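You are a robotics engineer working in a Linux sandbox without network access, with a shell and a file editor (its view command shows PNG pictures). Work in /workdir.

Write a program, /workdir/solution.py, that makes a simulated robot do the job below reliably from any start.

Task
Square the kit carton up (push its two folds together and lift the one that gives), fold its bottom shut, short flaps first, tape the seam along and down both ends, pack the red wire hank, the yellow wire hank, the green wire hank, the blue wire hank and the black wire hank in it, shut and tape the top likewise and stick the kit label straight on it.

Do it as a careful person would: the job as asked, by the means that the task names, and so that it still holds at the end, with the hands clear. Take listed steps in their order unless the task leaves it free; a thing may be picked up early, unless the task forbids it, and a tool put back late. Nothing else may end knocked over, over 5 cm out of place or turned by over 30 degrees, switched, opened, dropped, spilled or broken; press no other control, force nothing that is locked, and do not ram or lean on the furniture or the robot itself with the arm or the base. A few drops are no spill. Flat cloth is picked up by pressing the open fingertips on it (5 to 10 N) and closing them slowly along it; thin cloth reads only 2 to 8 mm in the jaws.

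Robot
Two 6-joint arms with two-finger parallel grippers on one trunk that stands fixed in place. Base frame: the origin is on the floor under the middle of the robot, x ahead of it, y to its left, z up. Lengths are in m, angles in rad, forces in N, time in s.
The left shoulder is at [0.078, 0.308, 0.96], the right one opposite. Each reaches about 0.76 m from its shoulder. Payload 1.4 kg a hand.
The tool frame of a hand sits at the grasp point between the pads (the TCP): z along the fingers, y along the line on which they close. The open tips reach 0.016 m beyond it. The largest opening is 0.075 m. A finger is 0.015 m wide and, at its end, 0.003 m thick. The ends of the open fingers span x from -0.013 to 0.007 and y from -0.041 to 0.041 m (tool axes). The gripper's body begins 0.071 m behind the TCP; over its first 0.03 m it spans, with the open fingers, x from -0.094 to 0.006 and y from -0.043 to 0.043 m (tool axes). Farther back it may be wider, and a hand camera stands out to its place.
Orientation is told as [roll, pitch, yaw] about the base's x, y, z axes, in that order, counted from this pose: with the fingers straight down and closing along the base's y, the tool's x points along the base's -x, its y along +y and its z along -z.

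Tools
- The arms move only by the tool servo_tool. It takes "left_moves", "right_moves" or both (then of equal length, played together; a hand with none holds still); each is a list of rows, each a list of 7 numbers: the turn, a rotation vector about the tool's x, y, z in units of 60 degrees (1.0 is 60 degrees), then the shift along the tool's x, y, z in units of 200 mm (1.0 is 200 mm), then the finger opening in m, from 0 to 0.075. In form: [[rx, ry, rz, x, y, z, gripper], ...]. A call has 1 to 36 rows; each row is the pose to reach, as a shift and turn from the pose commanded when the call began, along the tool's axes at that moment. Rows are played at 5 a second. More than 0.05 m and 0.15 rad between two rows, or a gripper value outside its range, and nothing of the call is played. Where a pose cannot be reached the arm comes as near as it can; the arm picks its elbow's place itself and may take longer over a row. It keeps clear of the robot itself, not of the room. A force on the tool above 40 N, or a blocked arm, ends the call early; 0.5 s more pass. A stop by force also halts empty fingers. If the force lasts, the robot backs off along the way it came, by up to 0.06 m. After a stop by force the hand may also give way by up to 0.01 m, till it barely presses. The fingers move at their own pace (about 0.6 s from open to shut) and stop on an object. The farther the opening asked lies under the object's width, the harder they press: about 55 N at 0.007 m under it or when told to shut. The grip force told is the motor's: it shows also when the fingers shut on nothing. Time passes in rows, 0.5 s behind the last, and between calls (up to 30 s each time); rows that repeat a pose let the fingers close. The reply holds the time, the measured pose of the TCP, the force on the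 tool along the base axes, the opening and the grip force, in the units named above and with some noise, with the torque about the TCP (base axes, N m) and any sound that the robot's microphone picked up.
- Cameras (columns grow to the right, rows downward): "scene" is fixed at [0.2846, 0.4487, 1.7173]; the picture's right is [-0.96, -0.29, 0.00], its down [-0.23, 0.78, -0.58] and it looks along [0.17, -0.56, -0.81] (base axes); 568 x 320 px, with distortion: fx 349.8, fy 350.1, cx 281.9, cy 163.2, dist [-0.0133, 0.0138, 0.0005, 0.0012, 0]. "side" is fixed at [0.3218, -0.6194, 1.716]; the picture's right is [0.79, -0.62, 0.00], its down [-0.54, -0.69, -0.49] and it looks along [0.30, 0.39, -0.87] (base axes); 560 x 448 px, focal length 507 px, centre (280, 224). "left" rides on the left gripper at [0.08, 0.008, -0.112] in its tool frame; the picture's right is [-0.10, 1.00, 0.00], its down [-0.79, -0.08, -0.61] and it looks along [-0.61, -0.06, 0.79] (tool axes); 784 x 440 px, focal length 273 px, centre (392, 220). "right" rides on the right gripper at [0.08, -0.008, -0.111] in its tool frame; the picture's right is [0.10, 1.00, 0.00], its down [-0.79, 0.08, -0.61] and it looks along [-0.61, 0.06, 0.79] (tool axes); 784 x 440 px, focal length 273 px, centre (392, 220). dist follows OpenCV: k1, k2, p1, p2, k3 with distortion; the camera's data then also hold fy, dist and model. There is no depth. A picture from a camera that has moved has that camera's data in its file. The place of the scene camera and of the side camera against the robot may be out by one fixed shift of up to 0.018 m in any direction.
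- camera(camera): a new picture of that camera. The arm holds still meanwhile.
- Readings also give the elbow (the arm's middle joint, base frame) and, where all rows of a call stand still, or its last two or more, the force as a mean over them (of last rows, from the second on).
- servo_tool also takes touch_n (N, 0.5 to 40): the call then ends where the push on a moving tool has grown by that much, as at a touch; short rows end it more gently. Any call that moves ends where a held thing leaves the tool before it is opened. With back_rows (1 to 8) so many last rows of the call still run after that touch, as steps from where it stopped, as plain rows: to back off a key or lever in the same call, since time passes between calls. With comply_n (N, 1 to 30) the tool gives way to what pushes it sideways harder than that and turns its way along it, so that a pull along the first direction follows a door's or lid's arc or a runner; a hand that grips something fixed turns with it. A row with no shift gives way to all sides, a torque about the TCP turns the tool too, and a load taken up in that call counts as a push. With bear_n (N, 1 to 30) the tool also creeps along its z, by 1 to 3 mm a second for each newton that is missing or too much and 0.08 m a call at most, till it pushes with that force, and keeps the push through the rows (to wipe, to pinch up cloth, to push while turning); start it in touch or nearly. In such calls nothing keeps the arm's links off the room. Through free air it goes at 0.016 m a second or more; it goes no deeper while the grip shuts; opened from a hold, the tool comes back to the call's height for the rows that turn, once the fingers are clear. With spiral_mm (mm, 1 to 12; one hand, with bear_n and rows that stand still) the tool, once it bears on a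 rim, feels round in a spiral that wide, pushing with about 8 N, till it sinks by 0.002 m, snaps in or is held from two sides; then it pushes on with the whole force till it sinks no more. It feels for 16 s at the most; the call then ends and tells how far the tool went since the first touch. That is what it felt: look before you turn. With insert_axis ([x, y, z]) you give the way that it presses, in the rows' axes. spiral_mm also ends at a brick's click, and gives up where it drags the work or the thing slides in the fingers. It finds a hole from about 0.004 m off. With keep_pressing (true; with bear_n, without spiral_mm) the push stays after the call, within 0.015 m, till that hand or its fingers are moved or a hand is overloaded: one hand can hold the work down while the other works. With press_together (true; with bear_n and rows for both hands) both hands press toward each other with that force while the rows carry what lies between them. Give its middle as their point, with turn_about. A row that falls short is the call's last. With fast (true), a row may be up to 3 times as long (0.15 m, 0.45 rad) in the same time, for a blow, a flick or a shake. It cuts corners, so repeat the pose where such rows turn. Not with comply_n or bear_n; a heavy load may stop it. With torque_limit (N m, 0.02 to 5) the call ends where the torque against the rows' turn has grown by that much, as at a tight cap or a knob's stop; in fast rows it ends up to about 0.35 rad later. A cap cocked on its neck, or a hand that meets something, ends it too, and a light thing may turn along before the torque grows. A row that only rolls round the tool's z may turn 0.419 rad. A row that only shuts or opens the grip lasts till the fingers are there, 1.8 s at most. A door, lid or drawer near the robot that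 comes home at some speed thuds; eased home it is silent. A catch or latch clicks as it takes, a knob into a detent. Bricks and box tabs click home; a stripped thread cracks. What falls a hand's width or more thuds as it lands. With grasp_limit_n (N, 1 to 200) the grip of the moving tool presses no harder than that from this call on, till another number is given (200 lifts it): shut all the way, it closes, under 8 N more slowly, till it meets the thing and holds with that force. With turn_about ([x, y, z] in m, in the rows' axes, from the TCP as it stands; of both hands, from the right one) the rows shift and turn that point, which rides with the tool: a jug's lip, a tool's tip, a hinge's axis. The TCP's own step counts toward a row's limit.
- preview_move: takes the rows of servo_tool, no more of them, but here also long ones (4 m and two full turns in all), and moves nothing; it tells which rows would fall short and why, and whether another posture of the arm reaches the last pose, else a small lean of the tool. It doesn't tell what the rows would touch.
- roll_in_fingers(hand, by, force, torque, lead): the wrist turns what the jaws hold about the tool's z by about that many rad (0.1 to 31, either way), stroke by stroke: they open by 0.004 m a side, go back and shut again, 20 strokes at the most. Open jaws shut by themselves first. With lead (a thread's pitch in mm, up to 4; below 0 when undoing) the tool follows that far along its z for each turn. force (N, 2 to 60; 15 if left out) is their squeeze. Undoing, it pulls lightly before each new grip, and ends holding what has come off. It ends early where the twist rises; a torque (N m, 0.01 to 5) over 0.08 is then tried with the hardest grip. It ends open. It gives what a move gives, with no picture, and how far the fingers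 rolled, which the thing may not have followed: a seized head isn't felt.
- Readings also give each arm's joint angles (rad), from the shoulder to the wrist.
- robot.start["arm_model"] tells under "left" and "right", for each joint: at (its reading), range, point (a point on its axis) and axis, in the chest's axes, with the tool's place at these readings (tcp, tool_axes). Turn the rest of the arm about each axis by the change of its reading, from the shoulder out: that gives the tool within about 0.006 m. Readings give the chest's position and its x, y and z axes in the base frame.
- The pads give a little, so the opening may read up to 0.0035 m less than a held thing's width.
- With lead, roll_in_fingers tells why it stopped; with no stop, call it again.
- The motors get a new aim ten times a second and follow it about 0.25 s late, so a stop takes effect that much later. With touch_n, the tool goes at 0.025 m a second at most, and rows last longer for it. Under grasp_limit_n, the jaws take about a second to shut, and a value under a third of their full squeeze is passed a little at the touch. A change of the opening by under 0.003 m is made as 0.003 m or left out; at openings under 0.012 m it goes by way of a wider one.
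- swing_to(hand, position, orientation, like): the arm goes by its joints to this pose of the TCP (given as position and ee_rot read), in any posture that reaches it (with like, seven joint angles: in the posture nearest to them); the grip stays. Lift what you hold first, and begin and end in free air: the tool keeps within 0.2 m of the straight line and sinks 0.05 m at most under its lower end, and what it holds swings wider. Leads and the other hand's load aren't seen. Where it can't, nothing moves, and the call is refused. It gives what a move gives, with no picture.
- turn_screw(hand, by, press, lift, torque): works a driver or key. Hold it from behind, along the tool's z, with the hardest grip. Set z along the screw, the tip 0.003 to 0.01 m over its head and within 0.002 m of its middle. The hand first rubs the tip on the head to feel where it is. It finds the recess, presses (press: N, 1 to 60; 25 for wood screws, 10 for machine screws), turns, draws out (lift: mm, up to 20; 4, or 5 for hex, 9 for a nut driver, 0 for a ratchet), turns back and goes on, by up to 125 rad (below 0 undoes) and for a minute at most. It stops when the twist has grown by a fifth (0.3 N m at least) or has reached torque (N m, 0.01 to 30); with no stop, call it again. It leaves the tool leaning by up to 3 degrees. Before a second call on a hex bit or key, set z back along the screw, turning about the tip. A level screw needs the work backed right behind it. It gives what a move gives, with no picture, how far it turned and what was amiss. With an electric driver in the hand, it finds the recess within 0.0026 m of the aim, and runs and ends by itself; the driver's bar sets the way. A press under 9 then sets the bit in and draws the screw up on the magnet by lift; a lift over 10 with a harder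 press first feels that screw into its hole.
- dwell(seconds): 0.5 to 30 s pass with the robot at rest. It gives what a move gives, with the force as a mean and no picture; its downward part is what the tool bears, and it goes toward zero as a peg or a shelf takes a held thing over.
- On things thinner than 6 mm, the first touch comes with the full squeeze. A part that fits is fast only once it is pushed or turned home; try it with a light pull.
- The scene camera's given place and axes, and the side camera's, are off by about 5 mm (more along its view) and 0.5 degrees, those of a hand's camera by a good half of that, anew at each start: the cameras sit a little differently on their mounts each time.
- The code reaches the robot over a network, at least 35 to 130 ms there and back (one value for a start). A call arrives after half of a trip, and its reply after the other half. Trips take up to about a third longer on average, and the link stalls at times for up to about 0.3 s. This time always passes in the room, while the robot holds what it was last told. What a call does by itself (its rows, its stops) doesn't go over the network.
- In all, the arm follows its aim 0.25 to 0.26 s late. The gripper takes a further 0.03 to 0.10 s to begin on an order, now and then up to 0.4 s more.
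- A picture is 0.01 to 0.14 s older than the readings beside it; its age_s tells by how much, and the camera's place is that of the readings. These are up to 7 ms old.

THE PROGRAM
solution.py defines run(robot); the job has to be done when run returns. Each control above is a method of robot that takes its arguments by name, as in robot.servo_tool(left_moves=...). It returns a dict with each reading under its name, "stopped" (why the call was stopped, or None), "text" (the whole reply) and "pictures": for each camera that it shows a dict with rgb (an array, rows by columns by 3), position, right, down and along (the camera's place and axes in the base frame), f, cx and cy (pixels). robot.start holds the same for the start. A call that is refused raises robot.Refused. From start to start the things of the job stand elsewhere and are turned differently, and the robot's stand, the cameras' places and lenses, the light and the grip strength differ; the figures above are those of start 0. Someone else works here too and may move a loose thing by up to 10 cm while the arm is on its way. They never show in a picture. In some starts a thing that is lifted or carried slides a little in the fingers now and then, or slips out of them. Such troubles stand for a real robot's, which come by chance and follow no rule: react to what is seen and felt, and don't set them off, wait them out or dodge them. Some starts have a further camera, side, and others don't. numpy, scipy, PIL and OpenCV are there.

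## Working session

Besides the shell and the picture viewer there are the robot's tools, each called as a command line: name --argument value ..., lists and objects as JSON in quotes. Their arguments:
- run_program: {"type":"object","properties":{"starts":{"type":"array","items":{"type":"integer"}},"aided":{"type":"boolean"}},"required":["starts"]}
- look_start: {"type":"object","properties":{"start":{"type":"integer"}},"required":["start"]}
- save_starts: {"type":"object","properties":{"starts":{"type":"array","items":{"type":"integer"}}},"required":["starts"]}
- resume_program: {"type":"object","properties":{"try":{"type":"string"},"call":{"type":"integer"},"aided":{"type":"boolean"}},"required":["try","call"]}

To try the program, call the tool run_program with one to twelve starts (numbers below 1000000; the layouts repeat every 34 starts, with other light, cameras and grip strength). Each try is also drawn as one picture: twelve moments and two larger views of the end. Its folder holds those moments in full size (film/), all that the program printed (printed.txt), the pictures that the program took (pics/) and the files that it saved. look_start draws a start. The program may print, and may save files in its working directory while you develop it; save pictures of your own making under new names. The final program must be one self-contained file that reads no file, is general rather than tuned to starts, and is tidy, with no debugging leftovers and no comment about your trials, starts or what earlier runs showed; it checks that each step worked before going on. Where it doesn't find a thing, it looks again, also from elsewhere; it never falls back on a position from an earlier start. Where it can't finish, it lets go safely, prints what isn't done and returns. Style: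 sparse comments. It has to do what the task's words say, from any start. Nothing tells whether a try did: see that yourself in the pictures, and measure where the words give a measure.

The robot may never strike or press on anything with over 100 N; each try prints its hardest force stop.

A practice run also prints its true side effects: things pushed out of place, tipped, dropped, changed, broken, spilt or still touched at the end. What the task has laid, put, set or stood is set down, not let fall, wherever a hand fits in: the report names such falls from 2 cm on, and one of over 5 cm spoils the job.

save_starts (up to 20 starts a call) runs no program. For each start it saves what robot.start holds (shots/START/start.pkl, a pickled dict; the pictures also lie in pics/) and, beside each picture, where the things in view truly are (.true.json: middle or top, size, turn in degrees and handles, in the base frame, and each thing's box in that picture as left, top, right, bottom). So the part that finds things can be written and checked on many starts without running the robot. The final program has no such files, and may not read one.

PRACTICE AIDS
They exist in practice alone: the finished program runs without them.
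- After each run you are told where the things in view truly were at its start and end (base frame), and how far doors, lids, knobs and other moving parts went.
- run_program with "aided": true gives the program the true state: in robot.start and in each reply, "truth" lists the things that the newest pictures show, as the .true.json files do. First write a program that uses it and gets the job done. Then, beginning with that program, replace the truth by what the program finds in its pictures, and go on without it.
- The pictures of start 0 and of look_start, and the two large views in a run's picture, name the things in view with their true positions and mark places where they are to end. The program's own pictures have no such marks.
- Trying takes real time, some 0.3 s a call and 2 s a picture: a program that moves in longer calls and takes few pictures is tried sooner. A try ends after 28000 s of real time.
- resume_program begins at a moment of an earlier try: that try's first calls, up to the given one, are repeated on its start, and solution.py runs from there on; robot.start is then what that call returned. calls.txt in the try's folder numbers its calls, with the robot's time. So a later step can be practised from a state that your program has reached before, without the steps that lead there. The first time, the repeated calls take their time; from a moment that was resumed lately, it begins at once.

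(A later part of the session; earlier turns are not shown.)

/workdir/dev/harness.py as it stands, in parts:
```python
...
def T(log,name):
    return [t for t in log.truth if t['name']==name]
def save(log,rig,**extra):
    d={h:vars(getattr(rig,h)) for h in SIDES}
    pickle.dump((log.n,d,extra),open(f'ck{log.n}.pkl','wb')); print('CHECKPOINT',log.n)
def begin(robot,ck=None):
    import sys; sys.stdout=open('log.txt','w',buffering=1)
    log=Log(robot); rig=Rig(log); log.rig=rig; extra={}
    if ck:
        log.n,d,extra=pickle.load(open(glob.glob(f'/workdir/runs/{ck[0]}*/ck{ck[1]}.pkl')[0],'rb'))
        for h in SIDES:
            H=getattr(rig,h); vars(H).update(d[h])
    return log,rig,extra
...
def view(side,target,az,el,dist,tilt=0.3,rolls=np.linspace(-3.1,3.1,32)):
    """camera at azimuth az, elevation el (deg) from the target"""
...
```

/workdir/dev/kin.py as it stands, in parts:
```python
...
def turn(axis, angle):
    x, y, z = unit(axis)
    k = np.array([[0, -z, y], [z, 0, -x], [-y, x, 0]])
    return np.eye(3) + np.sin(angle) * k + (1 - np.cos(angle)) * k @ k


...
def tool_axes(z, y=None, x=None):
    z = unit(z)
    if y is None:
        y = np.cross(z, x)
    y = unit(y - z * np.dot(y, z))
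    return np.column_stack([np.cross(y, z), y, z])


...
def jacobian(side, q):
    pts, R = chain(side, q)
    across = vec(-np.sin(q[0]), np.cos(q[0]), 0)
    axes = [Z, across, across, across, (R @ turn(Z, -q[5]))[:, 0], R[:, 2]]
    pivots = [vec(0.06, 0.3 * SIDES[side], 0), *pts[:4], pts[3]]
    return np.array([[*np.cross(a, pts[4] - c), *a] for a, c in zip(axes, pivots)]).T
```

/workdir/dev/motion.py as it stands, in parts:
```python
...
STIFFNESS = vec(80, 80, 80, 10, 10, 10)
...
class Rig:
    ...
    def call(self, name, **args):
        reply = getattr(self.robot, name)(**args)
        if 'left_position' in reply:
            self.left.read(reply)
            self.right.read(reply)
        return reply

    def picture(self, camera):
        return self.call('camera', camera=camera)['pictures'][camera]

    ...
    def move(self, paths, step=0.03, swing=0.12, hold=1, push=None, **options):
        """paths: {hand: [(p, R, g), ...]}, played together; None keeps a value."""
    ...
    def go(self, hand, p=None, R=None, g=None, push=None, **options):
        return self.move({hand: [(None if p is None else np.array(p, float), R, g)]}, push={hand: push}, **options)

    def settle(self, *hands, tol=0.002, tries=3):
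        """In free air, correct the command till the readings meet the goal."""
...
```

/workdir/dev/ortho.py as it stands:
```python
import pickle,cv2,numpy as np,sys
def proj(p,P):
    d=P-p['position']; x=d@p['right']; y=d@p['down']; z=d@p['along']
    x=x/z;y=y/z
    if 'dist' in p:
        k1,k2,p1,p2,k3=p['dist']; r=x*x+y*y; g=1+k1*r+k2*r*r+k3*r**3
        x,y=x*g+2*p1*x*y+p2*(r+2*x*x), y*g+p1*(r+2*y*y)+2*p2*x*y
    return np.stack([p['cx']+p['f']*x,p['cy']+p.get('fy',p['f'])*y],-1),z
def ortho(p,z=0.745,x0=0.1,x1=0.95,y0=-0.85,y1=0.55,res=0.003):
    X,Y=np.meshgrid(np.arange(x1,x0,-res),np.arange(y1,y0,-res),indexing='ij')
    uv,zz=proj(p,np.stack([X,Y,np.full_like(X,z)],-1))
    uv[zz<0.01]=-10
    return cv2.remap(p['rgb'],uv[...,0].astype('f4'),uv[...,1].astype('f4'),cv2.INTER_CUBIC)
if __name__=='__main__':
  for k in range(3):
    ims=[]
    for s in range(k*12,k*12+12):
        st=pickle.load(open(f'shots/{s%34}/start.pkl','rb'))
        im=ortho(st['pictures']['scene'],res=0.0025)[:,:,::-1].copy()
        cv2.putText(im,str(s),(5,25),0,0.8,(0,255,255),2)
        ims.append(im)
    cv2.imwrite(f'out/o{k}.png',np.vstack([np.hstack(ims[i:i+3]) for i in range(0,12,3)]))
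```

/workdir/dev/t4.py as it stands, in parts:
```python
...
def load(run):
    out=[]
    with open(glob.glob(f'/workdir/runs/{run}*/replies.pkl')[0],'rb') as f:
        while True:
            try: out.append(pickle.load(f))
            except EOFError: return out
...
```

View /workdir/out/a.png

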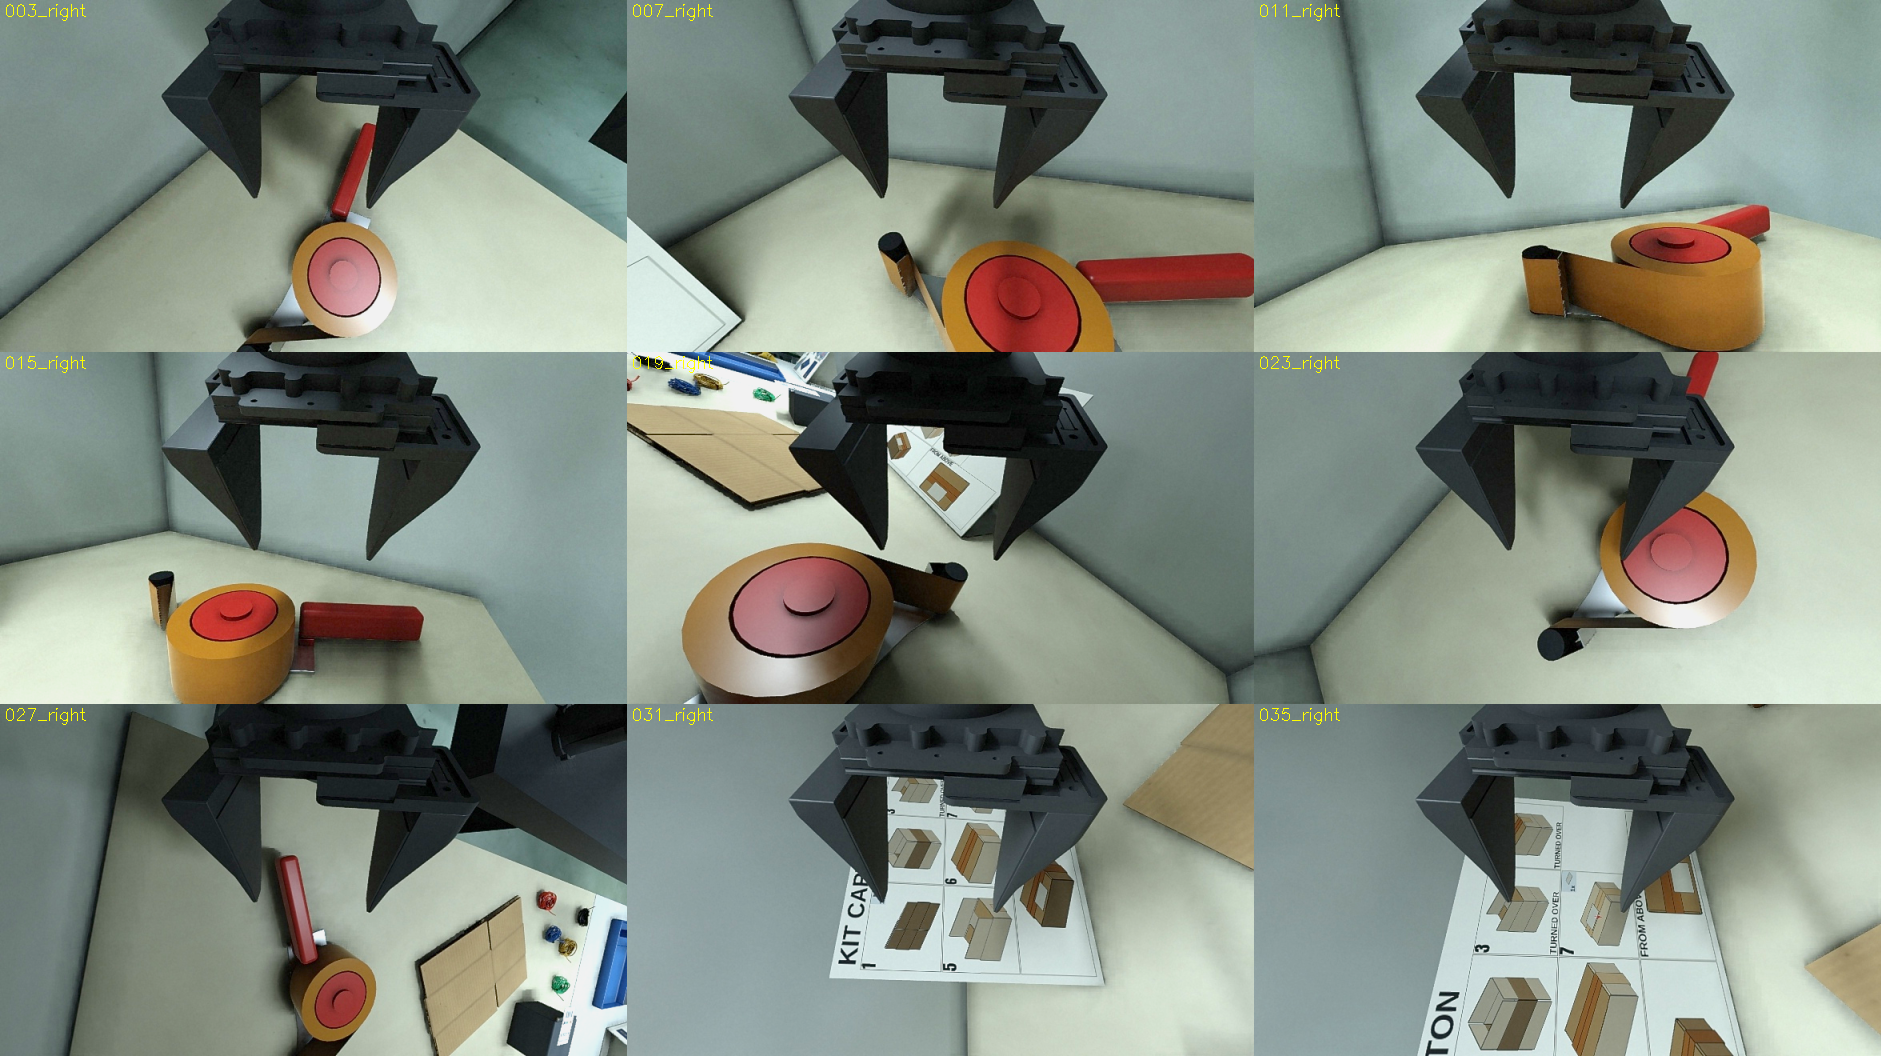

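```bash
cd /workdir; cat dev/ba_gun.py | head -60; python dev/ba_gun.py | tail -20; python - <<'E'
import json,glob
for s in range(34):
    seen={}
    for f in glob.glob(f'shots/{s}/pics/*.true.json'):
        for t in json.load(open(f))['things']:
            if 'gun' in t['name'] or 'roll' in t['name'] or 'tape' in t['name']: seen[t['name']]={k:v for k,v in t.items() if k not in('box','name')}
    if s in (0,9,20,30): print(s,seen)
E
```

```text
import sys; sys.path.insert(0,'dev')
from harness import *
from ortho import proj
from scipy.optimize import least_squares
import cv2
obs={3:dict(A=(492,394),D=(532,180),E=(488,308),G=(532,317)),
7:dict(A=(1466,427),B=(1281,347),C=(1302,372),E=(1558,385),F=(1316,419)),
11:dict(A=(606,847),B=(403,866),C=(441,878),F=(447,960),D=(730,803)),
15:dict(A=(1242,876),B=(1134,829),C=(1130,843),F=(1137,903),E=(1337,868),D=(1503,872),G=(1354,964)),
19:dict(A=(261,1363),B=(472,1328),C=(434,1315)),
23:dict(A=(1501,1299),B=(1329,1432),C=(1376,1436),F=(1393,1413))}
cams={n:pickle.load(open(f'runs/004_start30/c{n:03d}_right.pkl','rb')) for n in obs}
N='ABCDEFG'
def cam(n,d):
    c=dict(cams[n]); R=exp_rot(d[:3]+1e-9); c['position']=c['position']+d[3:]
    for k in('right','down','along'): c[k]=R@c[k]
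    return c
def res(x):
    P=x[:21].reshape(7,3); r=[]
    for i,n in enumerate(obs):
        d=x[21+6*i:27+6*i]; c=cam(n,d); r+=list(d[:3]/0.05)+list(d[3:]/0.005)
        for k,(u,v) in obs[n].items():
            uv=np.array([783-(u%902)/1.15,439-(v%506)/1.15]); r+=list((proj(c,P[N.index(k)])[0]-uv)/1.5)
    r+=list((P[2,:2]-P[5,:2])/0.0005)+[(P[3,2]-P[4,2])/0.001,(P[6,2]-0.742)/0.002,(P[5,2]-0.744)/0.002]
    return np.array(r)
x0=np.r_[np.tile([0.5,-0.55,0.78],7),np.zeros(36)]
s=least_squares(res,x0); P=s.x[:21].reshape(7,3); print(s.cost)
for k,p in zip(N,P): print(k,p)
print(np.degrees(s.x[21:].reshape(6,6)[:,:3])); print(s.x[21:].reshape(6,6)[:,3:])
e=unit((P[4]-P[3])*[1,1,0]); F=np.array([e,np.cross(Z,e),Z])
for k,p in zip(N,P): print(k,F@(p-P[0]*[1,1,0]-[0,0,.74]))
ims=[]
for n,z in((3,P[0,2]-0.005),(3,0.743),(23,P[1,2]),(3,P[3,2])):
    i=list(obs).index(n); c=cam(n,s.x[21+6*i:27+6*i]); im=cv2.imread(f'runs/004_start30/c{n:03d}_right.jpg')
    a,b=np.meshgrid(np.arange(.16,-.22,-.0005),np.arange(.08,-.08,-.0005),indexing='ij')
    W=P[0]*[1,1,0]+a[...,None]*F[0]+b[...,None]*F[1]+z*Z; uv=proj(c,W)[0].astype('f4')
    o=cv2.convertScaleAbs(cv2.remap(im,uv[...,0],uv[...,1],cv2.INTER_CUBIC),alpha=1.5); o[::40,::4]=255; o[::4,::40]=255; ims.append(o)
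cv2.imwrite('out/a.png',np.hstack(ims))
G [ 0.395 -0.55   0.742]
[[-0.461  0.871  0.537]
 [ 1.678  1.356  0.487]
 [-1.47   1.388  0.485]
 [-0.057  0.889 -1.05 ]
 [-0.99   0.841 -1.289]
 [-0.672  1.013 -0.289]]
[[-0.002  0.    -0.   ]
 [ 0.    -0.002  0.007]
 [-0.001  0.001 -0.003]
 [ 0.001 -0.001 -0.   ]
 [-0.001 -0.     0.001]
 [ 0.002  0.002 -0.005]]
A [0.    0.    0.056]
B [ 0.105 -0.062  0.054]
C [ 0.092 -0.037  0.054]
D [-0.186 -0.026  0.045]
E [-0.06  -0.026  0.045]
F [ 0.092 -0.037  0.004]
G [-0.073  0.015  0.002]
0 {}
9 {}
20 {}
30 {}
```

```bash
cd /workdir; python dev/ba_gun.py | head -9; cat dev/t4.py | head -20; python - <<'E'
import sys; sys.path.insert(0,'dev')
import pickle,glob
for run in ('004','005','006','013'):
    f=open(glob.glob(f'runs/{run}*/replies.pkl')[0],'rb'); seen={}
    try:
        while 1:
            r=pickle.load(f)
            for t in r[3].get('truth') or []:
                if 'gun' in t['name'] or 'feeder' in t['name']: seen[t['name']]=t
    except EOFError: pass
    print(run,seen)
E
cat > /tmp/s.py <<'E'
import sys; sys.path.insert(0,'/workdir/dev')
from harness import *
def gun_axes(d,att):
    a=np.radians(att); e1=-np.cos(a)*Z-np.sin(a)*d; e2=np.sin(a)*Z-np.cos(a)*d
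    return np.column_stack([e1,e2,np.cross(e1,e2)])
ROLLER=vec(.105,-.062,.028); GRIP=vec(-.085,-.026,.029)
for top in (0.84,0.905):
  res=[]
  for phi in (0,15,30,45):
    f=np.radians(phi); Rt=tool_axes(vec(np.sin(f),0,-np.cos(f)),y=Y)
    for az in range(-180,180,15):
      d=vec(np.cos(np.radians(az)),np.sin(np.radians(az)),0)
      best=None
      for x in np.arange(.3,.66,.05):
        for y in np.arange(-.4,.21,.05):
          m=9
          for s,h,att in((-.13,-.05,37),(-.11,.03,37),(0,0.01,37),(.11,.03,37),(.11,-.05,37),(.13,-.05,12)):
            G=gun_axes(d,att); p=vec(x,y,top+h)+s*d+G@(GRIP-ROLLER)
            m=min(m,ik('right',p,G@Rt)[1])
          if best is None or m>best[0]: best=(round(m,2),phi,az,round(x,2),round(y,2))
      res.append(best)
  print(top,[tuple(map(float,r)) for r in sorted(res)[::-1][:16]])
E
python /tmp/s.py
```

```text
22.47955387603781
A [ 0.467 -0.534  0.796]
B [ 0.589 -0.548  0.794]
C [ 0.566 -0.53   0.794]
D [ 0.308 -0.633  0.785]
E [ 0.424 -0.582  0.785]
F [ 0.567 -0.53   0.744]
G [ 0.395 -0.55   0.742]
[[-0.461  0.871  0.537]
import sys; sys.path.insert(0,'dev')
from harness import *
from ortho import proj
import cv2
def load(run):
    out=[]
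    with open(glob.glob(f'/workdir/runs/{run}*/replies.pkl')[0],'rb') as f:
        while True:
            try: out.append(pickle.load(f))
            except EOFError: return out
if __name__=='__main__':
  D=load('005'); ims=[]
  for i,(n,name,k,r,c) in enumerate(D):
    if name=='camera':
        q=D[i-1][3]; p=np.array(q['left_position']); R=from_rpy(q['left_ee_rot'])
        cam=pickle.load(open(f'runs/005_start9/c{n:03d}_right.pkl','rb')); im=cv2.imread(f'runs/005_start9/c{n:03d}_right.jpg')
        ax=0 if abs(R[:,0]@cam['along'])<0.7 else 1
        a,b=np.meshgrid(np.arange(-.28,.04,.0005),np.arange(-.12,.14,.0005),indexing='ij')
        W=p+a[...,None]*R[:,2]+b[...,None]*R[:,ax]-(0.04*R[:,0] if ax else 0); uv=proj(cam,W)[0].astype('f4')
        o=cv2.remap(im,uv[...,0],uv[...,1],cv2.INTER_CUBIC); o=((o/255)**0.5*255).astype('u1'); o[::40,::4]=255; o[::4,::40]=255; cv2.circle(o,(240,560),4,(0,0,255)); ims.append(o)
004 {}
005 {}
006 {'red tape gun': {'name': 'red tape gun', 'centre': [0.493, -0.447, 0.769], 'size': [0.307, 0.125, 0.058], 'yaw': 6.0, 'tilt': 0, 'foot_top_z': [0.74, 0.798], 'handles': [[0.402, -0.474, 0.769]]}}
013 {}
0.84 [(0.53, 45.0, 165.0, 0.55, -0.3), (0.53, 45.0, -150.0, 0.4, -0.0), (0.5, 45.0, -135.0, 0.3, 0.1), (0.5, 45.0, -165.0, 0.5, -0.05), (0.49, 45.0, -180.0, 0.5, -0.2), (0.47, 30.0, 150.0, 0.55, -0.4), (0.45, 45.0, 150.0, 0.55, -0.4), (0.44, 30.0, 165.0, 0.55, -0.25), (0.44, 30.0, -135.0, 0.3, 0.15), (0.44, 30.0, -150.0, 0.4, 0.1), (0.43, 30.0, -165.0, 0.45, -0.05), (0.43, 30.0, -180.0, 0.5, -0.15), (0.24, 15.0, -165.0, 0.45, -0.0), (0.23, 15.0, 165.0, 0.55, -0.25), (0.23, 15.0, 150.0, 0.5, -0.35), (0.23, 15.0, -150.0, 0.4, 0.1)]
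0.905 [(0.49, 45.0, -180.0, 0.5, -0.15), (0.47, 30.0, 165.0, 0.5, -0.25), (0.46, 45.0, -165.0, 0.4, -0.05), (0.46, 30.0, -150.0, 0.35, 0.05), (0.45, 45.0, 150.0, 0.45, -0.35), (0.45, 30.0, -180.0, 0.5, -0.15), (0.44, 45.0, 165.0, 0.45, -0.25), (0.44, 45.0, -150.0, 0.35, 0.05), (0.44, 30.0, -165.0, 0.4, -0.05), (0.43, 30.0, 150.0, 0.45, -0.35), (0.36, 45.0, -135.0, 0.3, 0.1), (0.32, 30.0, -135.0, 0.3, 0.1), (0.31, 30.0, 135.0, 0.4, -0.4), (0.24, 15.0, -150.0, 0.3, 0.05), (0.24, 15.0, -165.0, 0.45, -0.0), (0.23, 15.0, 165.0, 0.55, -0.25)]
```

```bash
cd /workdir; cat > solution.py <<'E'
import sys; sys.path.insert(0,'/workdir/dev')
from harness import *
ROLLER=vec(.105,-.062,.028); GRIP=vec(-.095,-.026,.026)
def gun_axes(d,att):
    a=np.radians(att); e1=-np.cos(a)*Z-np.sin(a)*d; e2=np.sin(a)*Z-np.cos(a)*d
    return np.column_stack([e1,e2,np.cross(e1,e2)])
def gun(log):
    t=T(log,'red tape gun'); print(t); return t
def run(robot):
    log,rig,_=begin(robot); R=rig.right; L=rig.left
    rig.go(R,vec(0.36,-0.5,0.98),tool_axes(vec(0.5,-0.1,-1),y=Y))
    rig.picture('right'); t=gun(log)[0]
    G=turn(Z,np.radians(t['yaw'])); o=vec(*t['centre'][:2],TABLE)+G@vec(0.0345,0.008,0)
    f=np.radians(40); Rt=tool_axes(vec(np.sin(f),0,-np.cos(f)),y=Y)
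    p=o+G@GRIP
    rig.go(R,p+0.07*Z,G@Rt); rig.settle(R); rig.picture('right')
    rig.go(R,p,step=0.015); rig.settle(R); rig.picture('right')
    save(log,rig)
    rig.go(R,g=0,hold=3); rig.picture('right'); gun(log)
    rig.go(R,p+0.1*Z,step=0.015); rig.call('dwell',seconds=1); rig.picture('right'); gun(log)
    rig.picture('scene'); gun(log)
    save(log,rig,Rt=Rt)
E
```

```text
(no output)
```

run_program --starts '[20]' --aided true

```text
start 20: the program ran to its end; ended at 14 s after 12 calls; force stops 0; side effects: tape gun is still touched; picture: runs/016_start20/film.png
truly, at the start (base frame, m): kit carton middle [0.497, -0.132, 0.742], turned -83.0 degrees; wire hank middle [0.654, -0.028, 0.753], turned -131.0 degrees; kit carton inside top [0.458, -0.137, 0.813], turned -83.0 degrees; wire hank middle [0.385, 0.316, 0.753], turned -86.0 degrees; wire hank middle [0.45, 0.219, 0.753], turned 1.0 degrees; wire hank middle [0.305, -0.012, 0.753], turned -104.0 degrees; wire hank middle [0.444, 0.095, 0.753], turned 32.0 degrees; kit label middle [0.598, 0.134, 0.815], turned -96.0 degrees; kit carton left bottom flap middle [0.416, -0.112, 0.748], turned to 0.0 degrees (shut 90.0, open 0.0); kit carton front bottom flap middle [0.416, -0.142, 0.742], turned to 0.0 degrees (shut 90.0, open 0.0); kit carton back bottom flap middle [0.434, -0.281, 0.751], turned to 0.0 degrees (shut 90.0, open 0.0); kit carton left wall middle [0.493, -0.102, 0.748], turned to 2.0 degrees (shut 90.0, open 0.0); kit carton right bottom flap middle [0.442, -0.31, 0.744], turned to -0.0 degrees (shut 90.0, open 0.0); kit carton back wall middle [0.515, -0.27, 0.751], turned to 178.0 degrees (shut 90.0, open 0.0); kit carton right wall middle [0.518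, -0.3, 0.744], turned to 2.0 degrees (shut 90.0, open 0.0); kit carton left top flap middle [0.57, -0.092, 0.748], turned to 0.0 degrees (shut 90.0, open 0.0)
truly, at the end (base frame, m): kit carton middle [0.497, -0.132, 0.742], turned -83.0 degrees; wire hank middle [0.654, -0.028, 0.753], turned -131.0 degrees; kit carton inside top [0.458, -0.137, 0.813], turned -83.0 degrees; wire hank middle [0.385, 0.316, 0.753], turned -86.0 degrees; wire hank middle [0.45, 0.219, 0.753], turned 1.0 degrees; wire hank middle [0.305, -0.012, 0.753], turned -104.0 degrees; wire hank middle [0.444, 0.095, 0.753], turned 32.0 degrees; kit label middle [0.598, 0.134, 0.815], turned -96.0 degrees; red tape gun middle [0.443, -0.514, 0.845], turned 5.0 degrees; kit carton right bottom flap middle [0.442, -0.31, 0.744], turned to -0.0 degrees (shut 90.0, open 0.0); kit carton back bottom flap middle [0.434, -0.281, 0.751], turned to 0.0 degrees (shut 90.0, open 0.0); kit carton right wall middle [0.518, -0.3, 0.744], turned to 2.0 degrees (shut 90.0, open 0.0); kit carton back wall middle [0.515, -0.27, 0.751], turned to 178.0 degrees (shut 90.0, open 0.0); kit carton right top flap middle [0.595, -0.29, 0.744], turned to -0.0 degrees (shut 90.0, open 0.0); kit carton back top flap middle [0.595, -0.26, 0.751], turned to 0.0 degrees (shut 90.0, open 0.0); kit carton left bottom flap middle [0.416, -0.112, 0.748], turned to 0.0 degrees (shut 90.0, open 0.0)
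truly, parts that move: kit carton left bottom flap turns from 90 (shut) to 0 (open) degrees: 0 at the start, 0 to 0 on the way, 0 at the end; kit carton front bottom flap turns from 90 (shut) to 0 (open) degrees: 0 at the start, 0 to 0 on the way, 0 at the end; kit carton back bottom flap turns from 90 (shut) to 0 (open) degrees: 0 at the start, 0 to 0 on the way, 0 at the end; kit carton left wall turns from 90 (shut) to 0 (open) degrees: 2 at the start, 2 to 2 on the way, 2 at the end; kit carton right bottom flap turns from 90 (shut) to 0 (open) degrees: -0 at the start, -0 to -0 on the way, -0 at the end; kit carton back wall turns from 90 (shut) to 0 (open) degrees: 178 at the start, 178 to 178 on the way, 178 at the end; kit carton right wall turns from 90 (shut) to 0 (open) degrees: 2 at the start, 2 to 2 on the way, 2 at the end; kit carton left top flap turns from 90 (shut) to 0 (open) degrees: 0 at the start, 0 to 0 on the way, 0 at the end
```

```bash
cd /workdir; cat runs/016*/log.txt | cut -c1-250; python dev/sheet.py 016 3 0.66
```

```text
#1 t3.3  R[0.357 -0.5 0.979][-0.08 -0.46 -0.02] F[-7. 7. -5.] o0.075 e[-3 0 -1][0 0 -1]
      C[0.497, -0.132, 0.742] yaw-83.0 tilt0 RW=2
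#2 cam right (1.4s)
[{'name': 'red tape gun', 'centre': [0.459, -0.526, 0.769], 'size': [0.307, 0.125, 0.058], 'yaw': 7.0, 'tilt': 0, 'foot_top_z': [0.74, 0.798], 'handles': [[0.368, -0.554, 0.769]]}]
#3 t5.5  R[0.4 -0.55 0.836][0.01 -0.69 0.11] F[3. -0. 4.] o0.075 e[-2 1 0][0 0 0]
#4 cam right (1.4s)
#5 t7.4  R[0.401 -0.552 0.767][0. -0.7 0.12] F[0. 0. 4.] o0.075 e[-1 0 1][0 0 0]
#6 cam right (1.0s)
CHECKPOINT 6
#7 t9.4  R[0.402 -0.553 0.768][-0.01 -0.7 0.12] F[1. -0. 5.] o0.0217 e[0 -2 2][0 0 0]
#8 cam right (1.2s)
[{'name': 'red tape gun', 'centre': [0.459, -0.525, 0.77], 'size': [0.307, 0.125, 0.058], 'yaw': 6.0, 'tilt': 1, 'foot_top_z': [0.739, 0.801], 'handles': [[0.368, -0.552, 0.769]]}]
#9 t11.8  R[0.387 -0.541 0.848][0.06 -0.64 0.07] F[1. 1. -9.] o0.0217 e[-15 10 -18][3 4 -1]
#10 t13.4 dwell L[0.292 0.171 0.995][0. -0.03 -0.01] F[-0. 0. -0.] o0.075 R[0.386 -0.541 0.848][0.07 -0.64 0.07] F[1. 1. -10.] o0.0217
#11 cam right (1.3s)
[{'name': 'red tape gun', 'centre': [0.443, -0.514, 0.845], 'size': [0.307, 0.125, 0.058], 'yaw': 5.0, 'tilt': 6, 'foot_top_z': [0.8, 0.89], 'handles': [[0.352, -0.54, 0.85]]}]
#12 cam scene (1.0s)
[{'name': 'red tape gun', 'centre': [0.443, -0.514, 0.845], 'size': [0.307, 0.125, 0.058], 'yaw': 5.0, 'tilt': 6, 'foot_top_z': [0.8, 0.89], 'handles': [[0.352, -0.54, 0.85]]}]
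CHECKPOINT 12
/workdir/runs/016_start20 6
```

View /workdir/out/a.png

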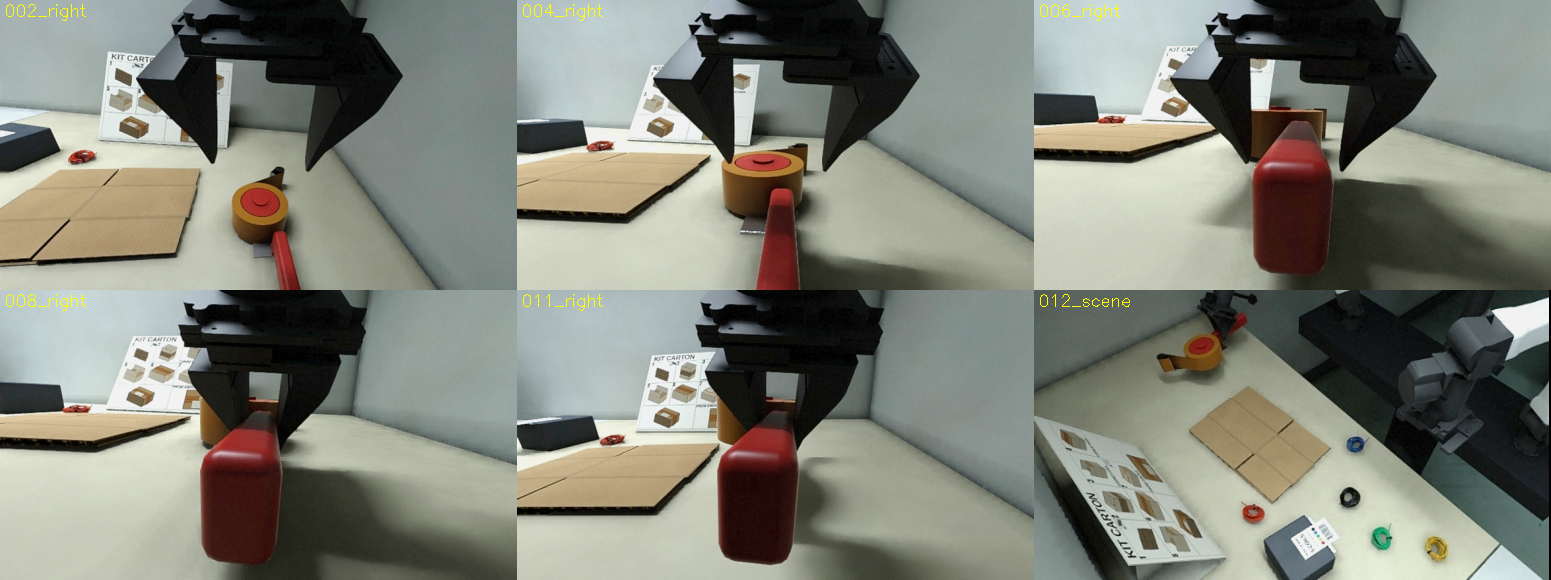

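```bash
cd /workdir; cat > solution.py <<'E'
import sys; sys.path.insert(0,'/workdir/dev')
from harness import *
ROLLER=vec(.105,-.062,.028); GRIP=vec(-.095,-.026,.026)
def gun_axes(d,att):
    a=np.radians(att); e1=-np.cos(a)*Z-np.sin(a)*d; e2=np.sin(a)*Z-np.cos(a)*d
    return np.column_stack([e1,e2,np.cross(e1,e2)])
def gun(log):
    t=[t for t in log.truth if 'tape' in t['name']]; print('   ',t); return t
def run(robot):
    log,rig,ex=begin(robot,('016',12)); R=rig.right; L=rig.left; Rt=ex['Rt']
    print('wrench',np.linalg.solve(jacobian('right',R.q).T,(R.command-R.q-R.slack)*STIFFNESS))
    R.weight=(4.5,Rt.T@(vec(-0.005,-0.01,0.026)-GRIP))
    def pose(roller,att=37,d=-X):
        G=gun_axes(d,att); return (roller+G@(GRIP-ROLLER),G@Rt,None)
    rig.go(R,vec(0.36,-0.45,1.0)); rig.settle(R)
    print('wrench',np.linalg.solve(jacobian('right',R.q).T,(R.command-R.q-R.slack)*STIFFNESS))
    s,p,Rv,low=view('left',vec(0.5,-0.2,0.78),100,20,0.24); print(s,low)
    rig.move({R:[pose(vec(0.58,-0.2,0.86))],L:[(p,Rv,None)]}); rig.settle(R)
    print('wrench',np.linalg.solve(jacobian('right',R.q).T,(R.command-R.q-R.slack)*STIFFNESS))
    rig.move({R:[pose(vec(0.58,-0.2,0.785))]}); rig.settle(R)
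    rig.picture('left'); gun(log)
    save(log,rig,Rt=Rt)
    rig.move({R:[pose(vec(0.58,-0.2,0.745))]},step=0.01)
    rig.picture('left'); gun(log)
    rig.move({R:[pose(vec(0.50,-0.2,0.745))]},step=0.01)
    rig.picture('left'); gun(log)
    rig.move({R:[pose(vec(0.43,-0.2,0.745))]},step=0.01)
    rig.picture('left'); gun(log); rig.picture('scene'); rig.picture('right')
    save(log,rig,Rt=Rt)
E
```

```text
(no output)
```

resume_program --try "runs/016_start20" --call 12 --aided true

```text
start 20: the program ran to its end; ended at 33 s after 16 calls; force stops 0; side effects: tape gun is still touched; picture: runs/017_start20/film.png
truly, at the start (base frame, m): kit carton middle [0.497, -0.132, 0.742], turned -83.0 degrees; wire hank middle [0.654, -0.028, 0.753], turned -131.0 degrees; kit carton inside top [0.458, -0.137, 0.813], turned -83.0 degrees; wire hank middle [0.385, 0.316, 0.753], turned -86.0 degrees; wire hank middle [0.45, 0.219, 0.753], turned 1.0 degrees; wire hank middle [0.305, -0.012, 0.753], turned -104.0 degrees; wire hank middle [0.444, 0.095, 0.753], turned 32.0 degrees; kit label middle [0.598, 0.134, 0.815], turned -96.0 degrees; kit carton left bottom flap middle [0.416, -0.112, 0.748], turned to 0.0 degrees (shut 90.0, open 0.0); kit carton front bottom flap middle [0.416, -0.142, 0.742], turned to 0.0 degrees (shut 90.0, open 0.0); kit carton back bottom flap middle [0.434, -0.281, 0.751], turned to 0.0 degrees (shut 90.0, open 0.0); kit carton left wall middle [0.493, -0.102, 0.748], turned to 2.0 degrees (shut 90.0, open 0.0); kit carton right bottom flap middle [0.442, -0.31, 0.744], turned to -0.0 degrees (shut 90.0, open 0.0); kit carton back wall middle [0.515, -0.27, 0.751], turned to 178.0 degrees (shut 90.0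, open 0.0); kit carton right wall middle [0.518, -0.3, 0.744], turned to 2.0 degrees (shut 90.0, open 0.0); kit carton left top flap middle [0.57, -0.092, 0.748], turned to 0.0 degrees (shut 90.0, open 0.0)
truly, at the end (base frame, m): kit carton middle [0.497, -0.132, 0.742], turned -83.0 degrees; wire hank middle [0.654, -0.028, 0.753], turned -131.0 degrees; kit carton inside top [0.458, -0.137, 0.813], turned -83.0 degrees; wire hank middle [0.385, 0.316, 0.753], turned -86.0 degrees; wire hank middle [0.45, 0.219, 0.753], turned 1.0 degrees; wire hank middle [0.305, -0.012, 0.753], turned -104.0 degrees; wire hank middle [0.444, 0.095, 0.753], turned 32.0 degrees; kit label middle [0.598, 0.134, 0.815], turned -96.0 degrees; red tape gun middle [0.399, -0.2, 0.905], turned 2.0 degrees; kit carton left wall middle [0.493, -0.102, 0.748], turned to 2.0 degrees (shut 90.0, open 0.0); kit carton left bottom flap middle [0.416, -0.112, 0.748], turned to 0.0 degrees (shut 90.0, open 0.0); kit carton left top flap middle [0.57, -0.092, 0.748], turned to 0.0 degrees (shut 90.0, open 0.0); kit carton front bottom flap middle [0.416, -0.142, 0.742], turned to 0.0 degrees (shut 90.0, open 0.0); kit carton front top flap middle [0.577, -0.121, 0.742], turned to 0.2 degrees (shut 90.0, open 0.0); kit carton back wall middle [0.515, -0.27, 0.751], turned to 178.0 degrees (shut 90.0, open 0.0); kit carton back bottom flap middle [0.434, -0.281, 0.75], turned to 0.0 degrees (shut 90.0, open 0.0)
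truly, parts that move: kit carton left bottom flap turns from 90 (shut) to 0 (open) degrees: 0 at the start, 0 to 0 on the way, 0 at the end; kit carton front bottom flap turns from 90 (shut) to 0 (open) degrees: 0 at the start, 0 to 0 on the way, 0 at the end; kit carton back bottom flap turns from 90 (shut) to 0 (open) degrees: 0 at the start, 0 to 0 on the way, 0 at the end; kit carton left wall turns from 90 (shut) to 0 (open) degrees: 2 at the start, 2 to 2 on the way, 2 at the end; kit carton right bottom flap turns from 90 (shut) to 0 (open) degrees: -0 at the start, -0 to -0 on the way, -0 at the end; kit carton back wall turns from 90 (shut) to 0 (open) degrees: 178 at the start, 178 to 178 on the way, 178 at the end; kit carton right wall turns from 90 (shut) to 0 (open) degrees: 2 at the start, 2 to 2 on the way, 2 at the end; kit carton left top flap turns from 90 (shut) to 0 (open) degrees: 0 at the start, 0 to 0 on the way, 0 at the end
```

```bash
cd /workdir; cat runs/017*/log.txt | cut -c1-250; python dev/sheet.py 017 2 1
```

```text
wrench [ 2.501 -2.237  5.307  0.395  0.68   0.286]
#13 t15.7  R[0.362 -0.451 1.005][-0.02 -0.72 0.14] F[0. -0. -8.] o0.0217 e[2 -1 5][-1 -1 0]
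      C[0.497, -0.132, 0.742] yaw-83.0 tilt0 RW=2
#14 t16.7  R[0.36 -0.45 1.002][-0.01 -0.7 0.13] F[-6. 4. -9.] o0.0217 e[0 0 2][0 0 0]
wrench [ 2.217 -1.898  6.106  0.558  0.48   0.278]
0.3 0.8449519357126836
#15 t20.8  L[0.483 -0.113 0.861][0.05 -0.92 -1.44] F[-11. 7. 1.] o0.075 e[0 1 3][0 0 0] R[0.487 -0.197 1.043][0.86 0.65 -0.94] F[11. -5. -2.] o0.0217 e[-1 1 1][0 0 1]
      C[0.497, -0.132, 0.742] yaw-83.0 tilt0 LW=2
#16 t22.0  R[0.489 -0.199 1.043][0.86 0.66 -0.96] F[10. -3. -4.] o0.0217 e[0 -1 2][0 0 0]
wrench [-6.411  4.336  0.176  0.876 -1.653 -2.291]
#17 t23.5  R[0.486 -0.198 0.969][0.87 0.67 -0.96] F[1. -1. 0.] o0.0217 e[-3 0 3][1 0 -1]
#18 t24.5  R[0.485 -0.196 0.962][0.85 0.69 -0.96] F[-10. 3. -4.] o0.0217 e[-3 2 -4][1 2 0]
#19 t25.5  R[0.488 -0.199 0.966][0.86 0.66 -0.96] F[-2. 3. -8.] o0.0217 e[0 -1 -1][0 0 0]
#20 cam left (1.4s)
    [{'name': 'red tape gun', 'centre': [0.537, -0.203, 0.925], 'size': [0.307, 0.125, 0.058], 'yaw': 0.0, 'tilt': 90, 'foot_top_z': [0.763, 1.087], 'handles': [[0.47, -0.203, 0.992]]}]
CHECKPOINT 20
#21 t27.3  R[0.497 -0.2 0.94 ][0.94 0.61 -0.9 ] F[0. -0. 3.] o0.0217 e[9 -2 13][0 -4 0]
#22 cam left (1.7s)
    [{'name': 'red tape gun', 'centre': [0.549, -0.204, 0.905], 'size': [0.307, 0.125, 0.058], 'yaw': 0.0, 'tilt': 90, 'foot_top_z': [0.747, 1.064], 'handles': [[0.477, -0.204, 0.967]]}]
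#23 t29.9  R[0.416 -0.197 0.94 ][0.96 0.61 -0.87] F[9. -3. -4.] o0.0217 e[8 1 14][1 -5 1]
#24 cam left (1.1s)
    [{'name': 'red tape gun', 'centre': [0.469, -0.199, 0.905], 'size': [0.307, 0.125, 0.058], 'yaw': 2.0, 'tilt': 91, 'foot_top_z': [0.747, 1.063], 'handles': [[0.395, -0.202, 0.966]]}]
#25 t32.3  R[0.346 -0.198 0.939][0.96 0.62 -0.87] F[8. -2. -4.] o0.0217 e[8 0 13][1 -5 1]
#26 cam left (1.1s)
    [{'name': 'red tape gun', 'centre': [0.399, -0.2, 0.905], 'size': [0.307, 0.125, 0.058], 'yaw': 2.0, 'tilt': 91, 'foot_top_z': [0.747, 1.064], 'handles': [[0.326, -0.202, 0.966]]}]
#27 cam scene (1.2s)
#28 cam right (1.0s)
CHECKPOINT 28
/workdir/runs/017_start20 6
```

View /workdir/out/a.png

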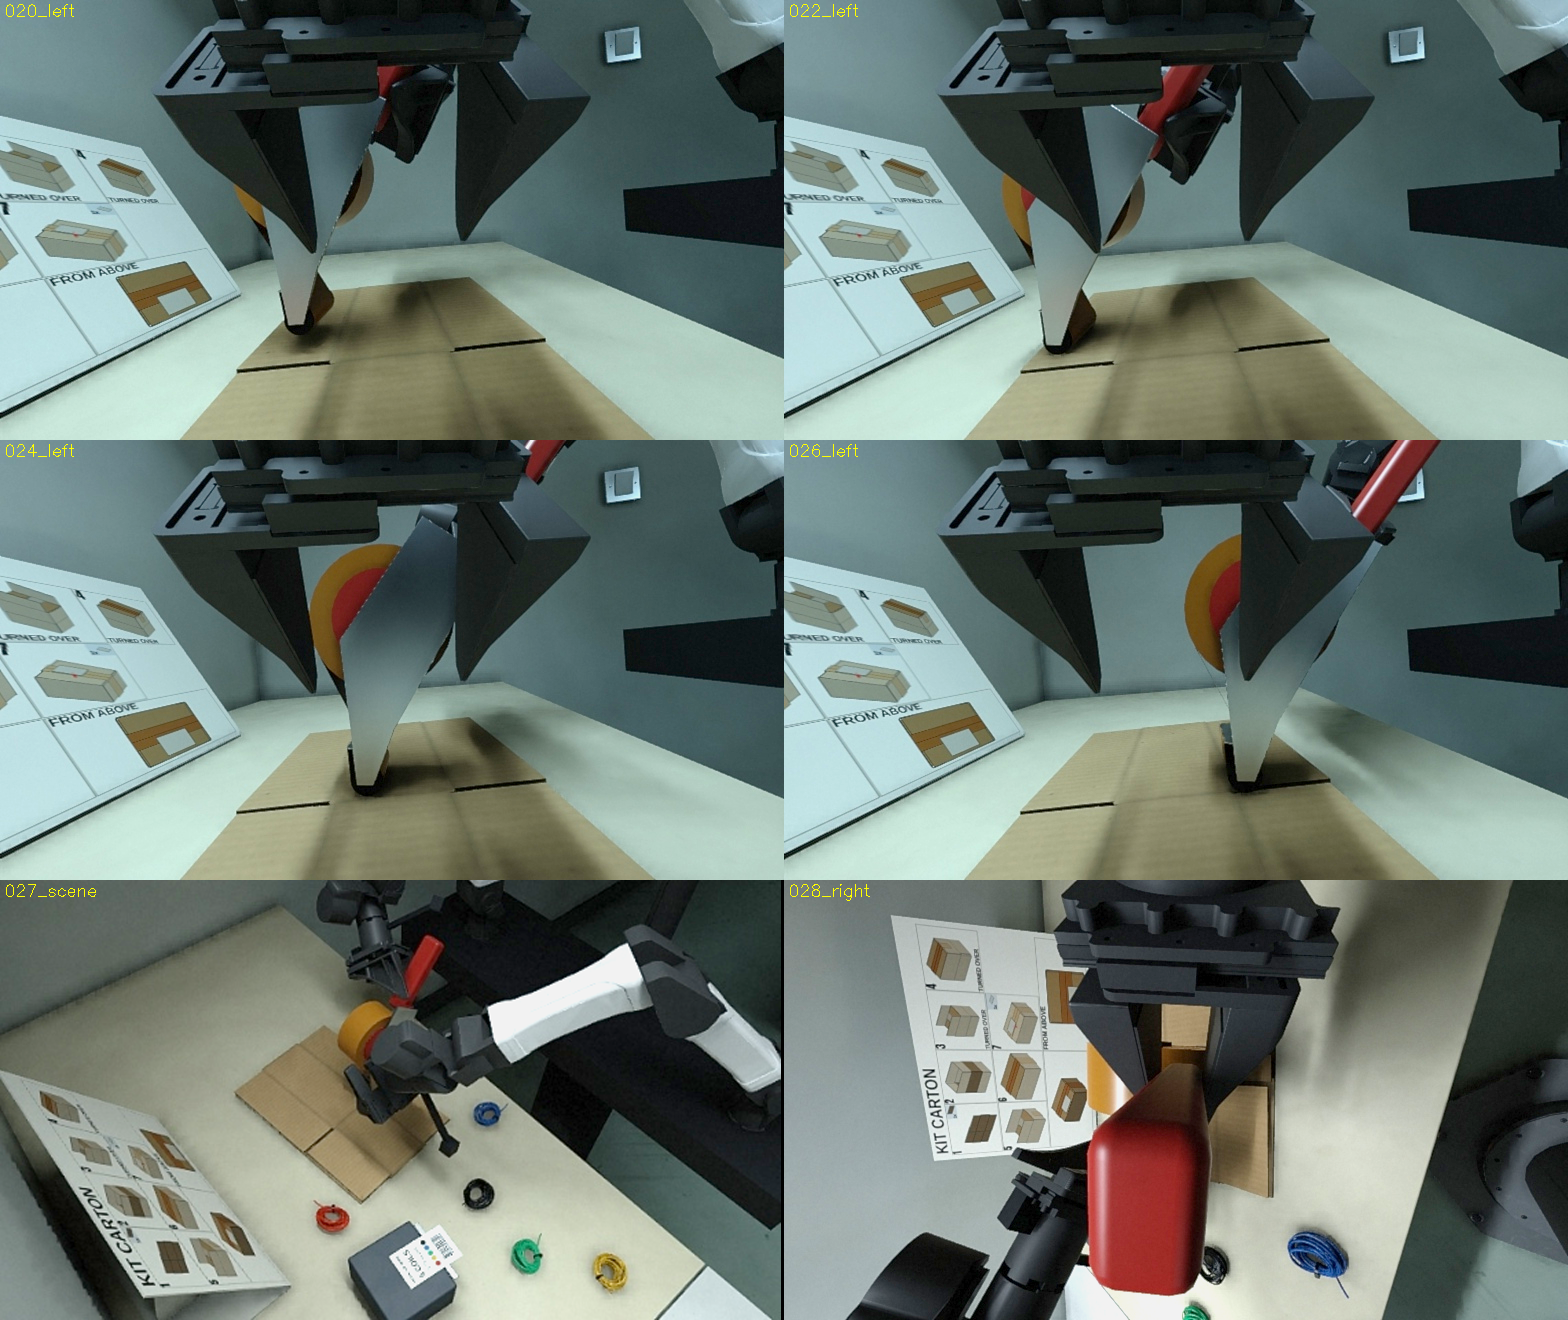

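```bash
cd /workdir; cat > dev/gunx.py <<'E'
from harness import *
ROLLER=vec(.105,-.062,.028); GRIP=vec(-.095,-.026,.026)
f=np.radians(40); Rt=tool_axes(vec(np.sin(f),0,-np.cos(f)),y=Y)
def gun_axes(d,att):
    a=np.radians(att); e1=-np.cos(a)*Z-np.sin(a)*d; e2=np.sin(a)*Z-np.cos(a)*d
    return np.column_stack([e1,e2,np.cross(e1,e2)])
def gun(log):
    t=[t for t in log.truth if 'tape' in t['name']]; print('   ',t); return t
def pose(roller,att=37,d=-X):
    G=gun_axes(d,att); return (roller+G@(GRIP-ROLLER),G@Rt,None)
def press(F,att=37,d=-X):
    return np.r_[F,np.cross(gun_axes(d,att)@(ROLLER-GRIP),F)]
E
cat > solution.py <<'E'
import sys; sys.path.insert(0,'/workdir/dev')
from gunx import *
def run(robot):
    log,rig,ex=begin(robot,('017',20)); R=rig.right; L=rig.left
    for att,f in ((25,8),(15,15)):
        rig.move({R:[pose(vec(0.56,-0.2,0.79),att)]})
        rig.move({R:[pose(vec(0.56,-0.2,0.758),att)]},step=0.01)
        rig.move({R:[pose(vec(0.56,-0.2,0.758),att)]},push={R:press(-f*Z,att)},hold=8)
        rig.picture('left'); gun(log)
        rig.move({R:[pose(vec(0.47,-0.2,0.758),att)]},push={R:press(-f*Z,att)},step=0.01)
        rig.picture('left'); gun(log)
        rig.move({R:[pose(vec(0.46,-0.2,0.79),att)]},step=0.01)
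        rig.picture('left'); gun(log)
    save(log,rig)
E
```

```text
(no output)
```

resume_program --try "runs/017_start20" --call 20 --aided true

```text
start 20: the program ran to its end; ended at 48 s after 16 calls; force stops 0; side effects: tape gun is still touched; picture: runs/018_start20/film.png
truly, at the start (base frame, m): kit carton middle [0.497, -0.132, 0.742], turned -83.0 degrees; wire hank middle [0.654, -0.028, 0.753], turned -131.0 degrees; kit carton inside top [0.458, -0.137, 0.813], turned -83.0 degrees; wire hank middle [0.385, 0.316, 0.753], turned -86.0 degrees; wire hank middle [0.45, 0.219, 0.753], turned 1.0 degrees; wire hank middle [0.305, -0.012, 0.753], turned -104.0 degrees; wire hank middle [0.444, 0.095, 0.753], turned 32.0 degrees; kit label middle [0.598, 0.134, 0.815], turned -96.0 degrees; kit carton left bottom flap middle [0.416, -0.112, 0.748], turned to 0.0 degrees (shut 90.0, open 0.0); kit carton front bottom flap middle [0.416, -0.142, 0.742], turned to 0.0 degrees (shut 90.0, open 0.0); kit carton back bottom flap middle [0.434, -0.281, 0.751], turned to 0.0 degrees (shut 90.0, open 0.0); kit carton left wall middle [0.493, -0.102, 0.748], turned to 2.0 degrees (shut 90.0, open 0.0); kit carton right bottom flap middle [0.442, -0.31, 0.744], turned to -0.0 degrees (shut 90.0, open 0.0); kit carton back wall middle [0.515, -0.27, 0.751], turned to 178.0 degrees (shut 90.0, open 0.0); kit carton right wall middle [0.518, -0.3, 0.744], turned to 2.0 degrees (shut 90.0, open 0.0); kit carton left top flap middle [0.57, -0.092, 0.748], turned to 0.0 degrees (shut 90.0, open 0.0)
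truly, at the end (base frame, m): kit carton middle [0.497, -0.132, 0.742], turned -83.0 degrees; wire hank middle [0.654, -0.028, 0.753], turned -131.0 degrees; kit carton inside top [0.458, -0.137, 0.813], turned -83.0 degrees; wire hank middle [0.385, 0.316, 0.753], turned -86.0 degrees; wire hank middle [0.45, 0.219, 0.753], turned 1.0 degrees; wire hank middle [0.305, -0.012, 0.753], turned -104.0 degrees; wire hank middle [0.444, 0.095, 0.753], turned 32.0 degrees; kit label middle [0.598, 0.134, 0.815], turned -96.0 degrees; red tape gun middle [0.474, -0.202, 0.934], turned 1.0 degrees; kit carton left wall middle [0.493, -0.102, 0.748], turned to 2.0 degrees (shut 90.0, open 0.0); kit carton left bottom flap middle [0.416, -0.112, 0.748], turned to 0.0 degrees (shut 90.0, open 0.0); kit carton left top flap middle [0.57, -0.092, 0.748], turned to 0.0 degrees (shut 90.0, open 0.0); kit carton front bottom flap middle [0.416, -0.142, 0.742], turned to 0.0 degrees (shut 90.0, open 0.0); kit carton front top flap middle [0.577, -0.121, 0.742], turned to 0.2 degrees (shut 90.0, open 0.0); kit carton back wall middle [0.515, -0.27, 0.751], turned to 178.0 degrees (shut 90.0, open 0.0); kit carton back bottom flap middle [0.434, -0.281, 0.751], turned to 0.0 degrees (shut 90.0, open 0.0)
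truly, parts that move: kit carton left bottom flap turns from 90 (shut) to 0 (open) degrees: 0 at the start, 0 to 0 on the way, 0 at the end; kit carton front bottom flap turns from 90 (shut) to 0 (open) degrees: 0 at the start, 0 to 0 on the way, 0 at the end; kit carton back bottom flap turns from 90 (shut) to 0 (open) degrees: 0 at the start, 0 to 0 on the way, 0 at the end; kit carton left wall turns from 90 (shut) to 0 (open) degrees: 2 at the start, 2 to 2 on the way, 2 at the end; kit carton right bottom flap turns from 90 (shut) to 0 (open) degrees: -0 at the start, -0 to -0 on the way, -0 at the end; kit carton back wall turns from 90 (shut) to 0 (open) degrees: 178 at the start, 178 to 178 on the way, 178 at the end; kit carton right wall turns from 90 (shut) to 0 (open) degrees: 2 at the start, 2 to 2 on the way, 2 at the end; kit carton left top flap turns from 90 (shut) to 0 (open) degrees: 0 at the start, 0 to 0 on the way, 0 at the end
```

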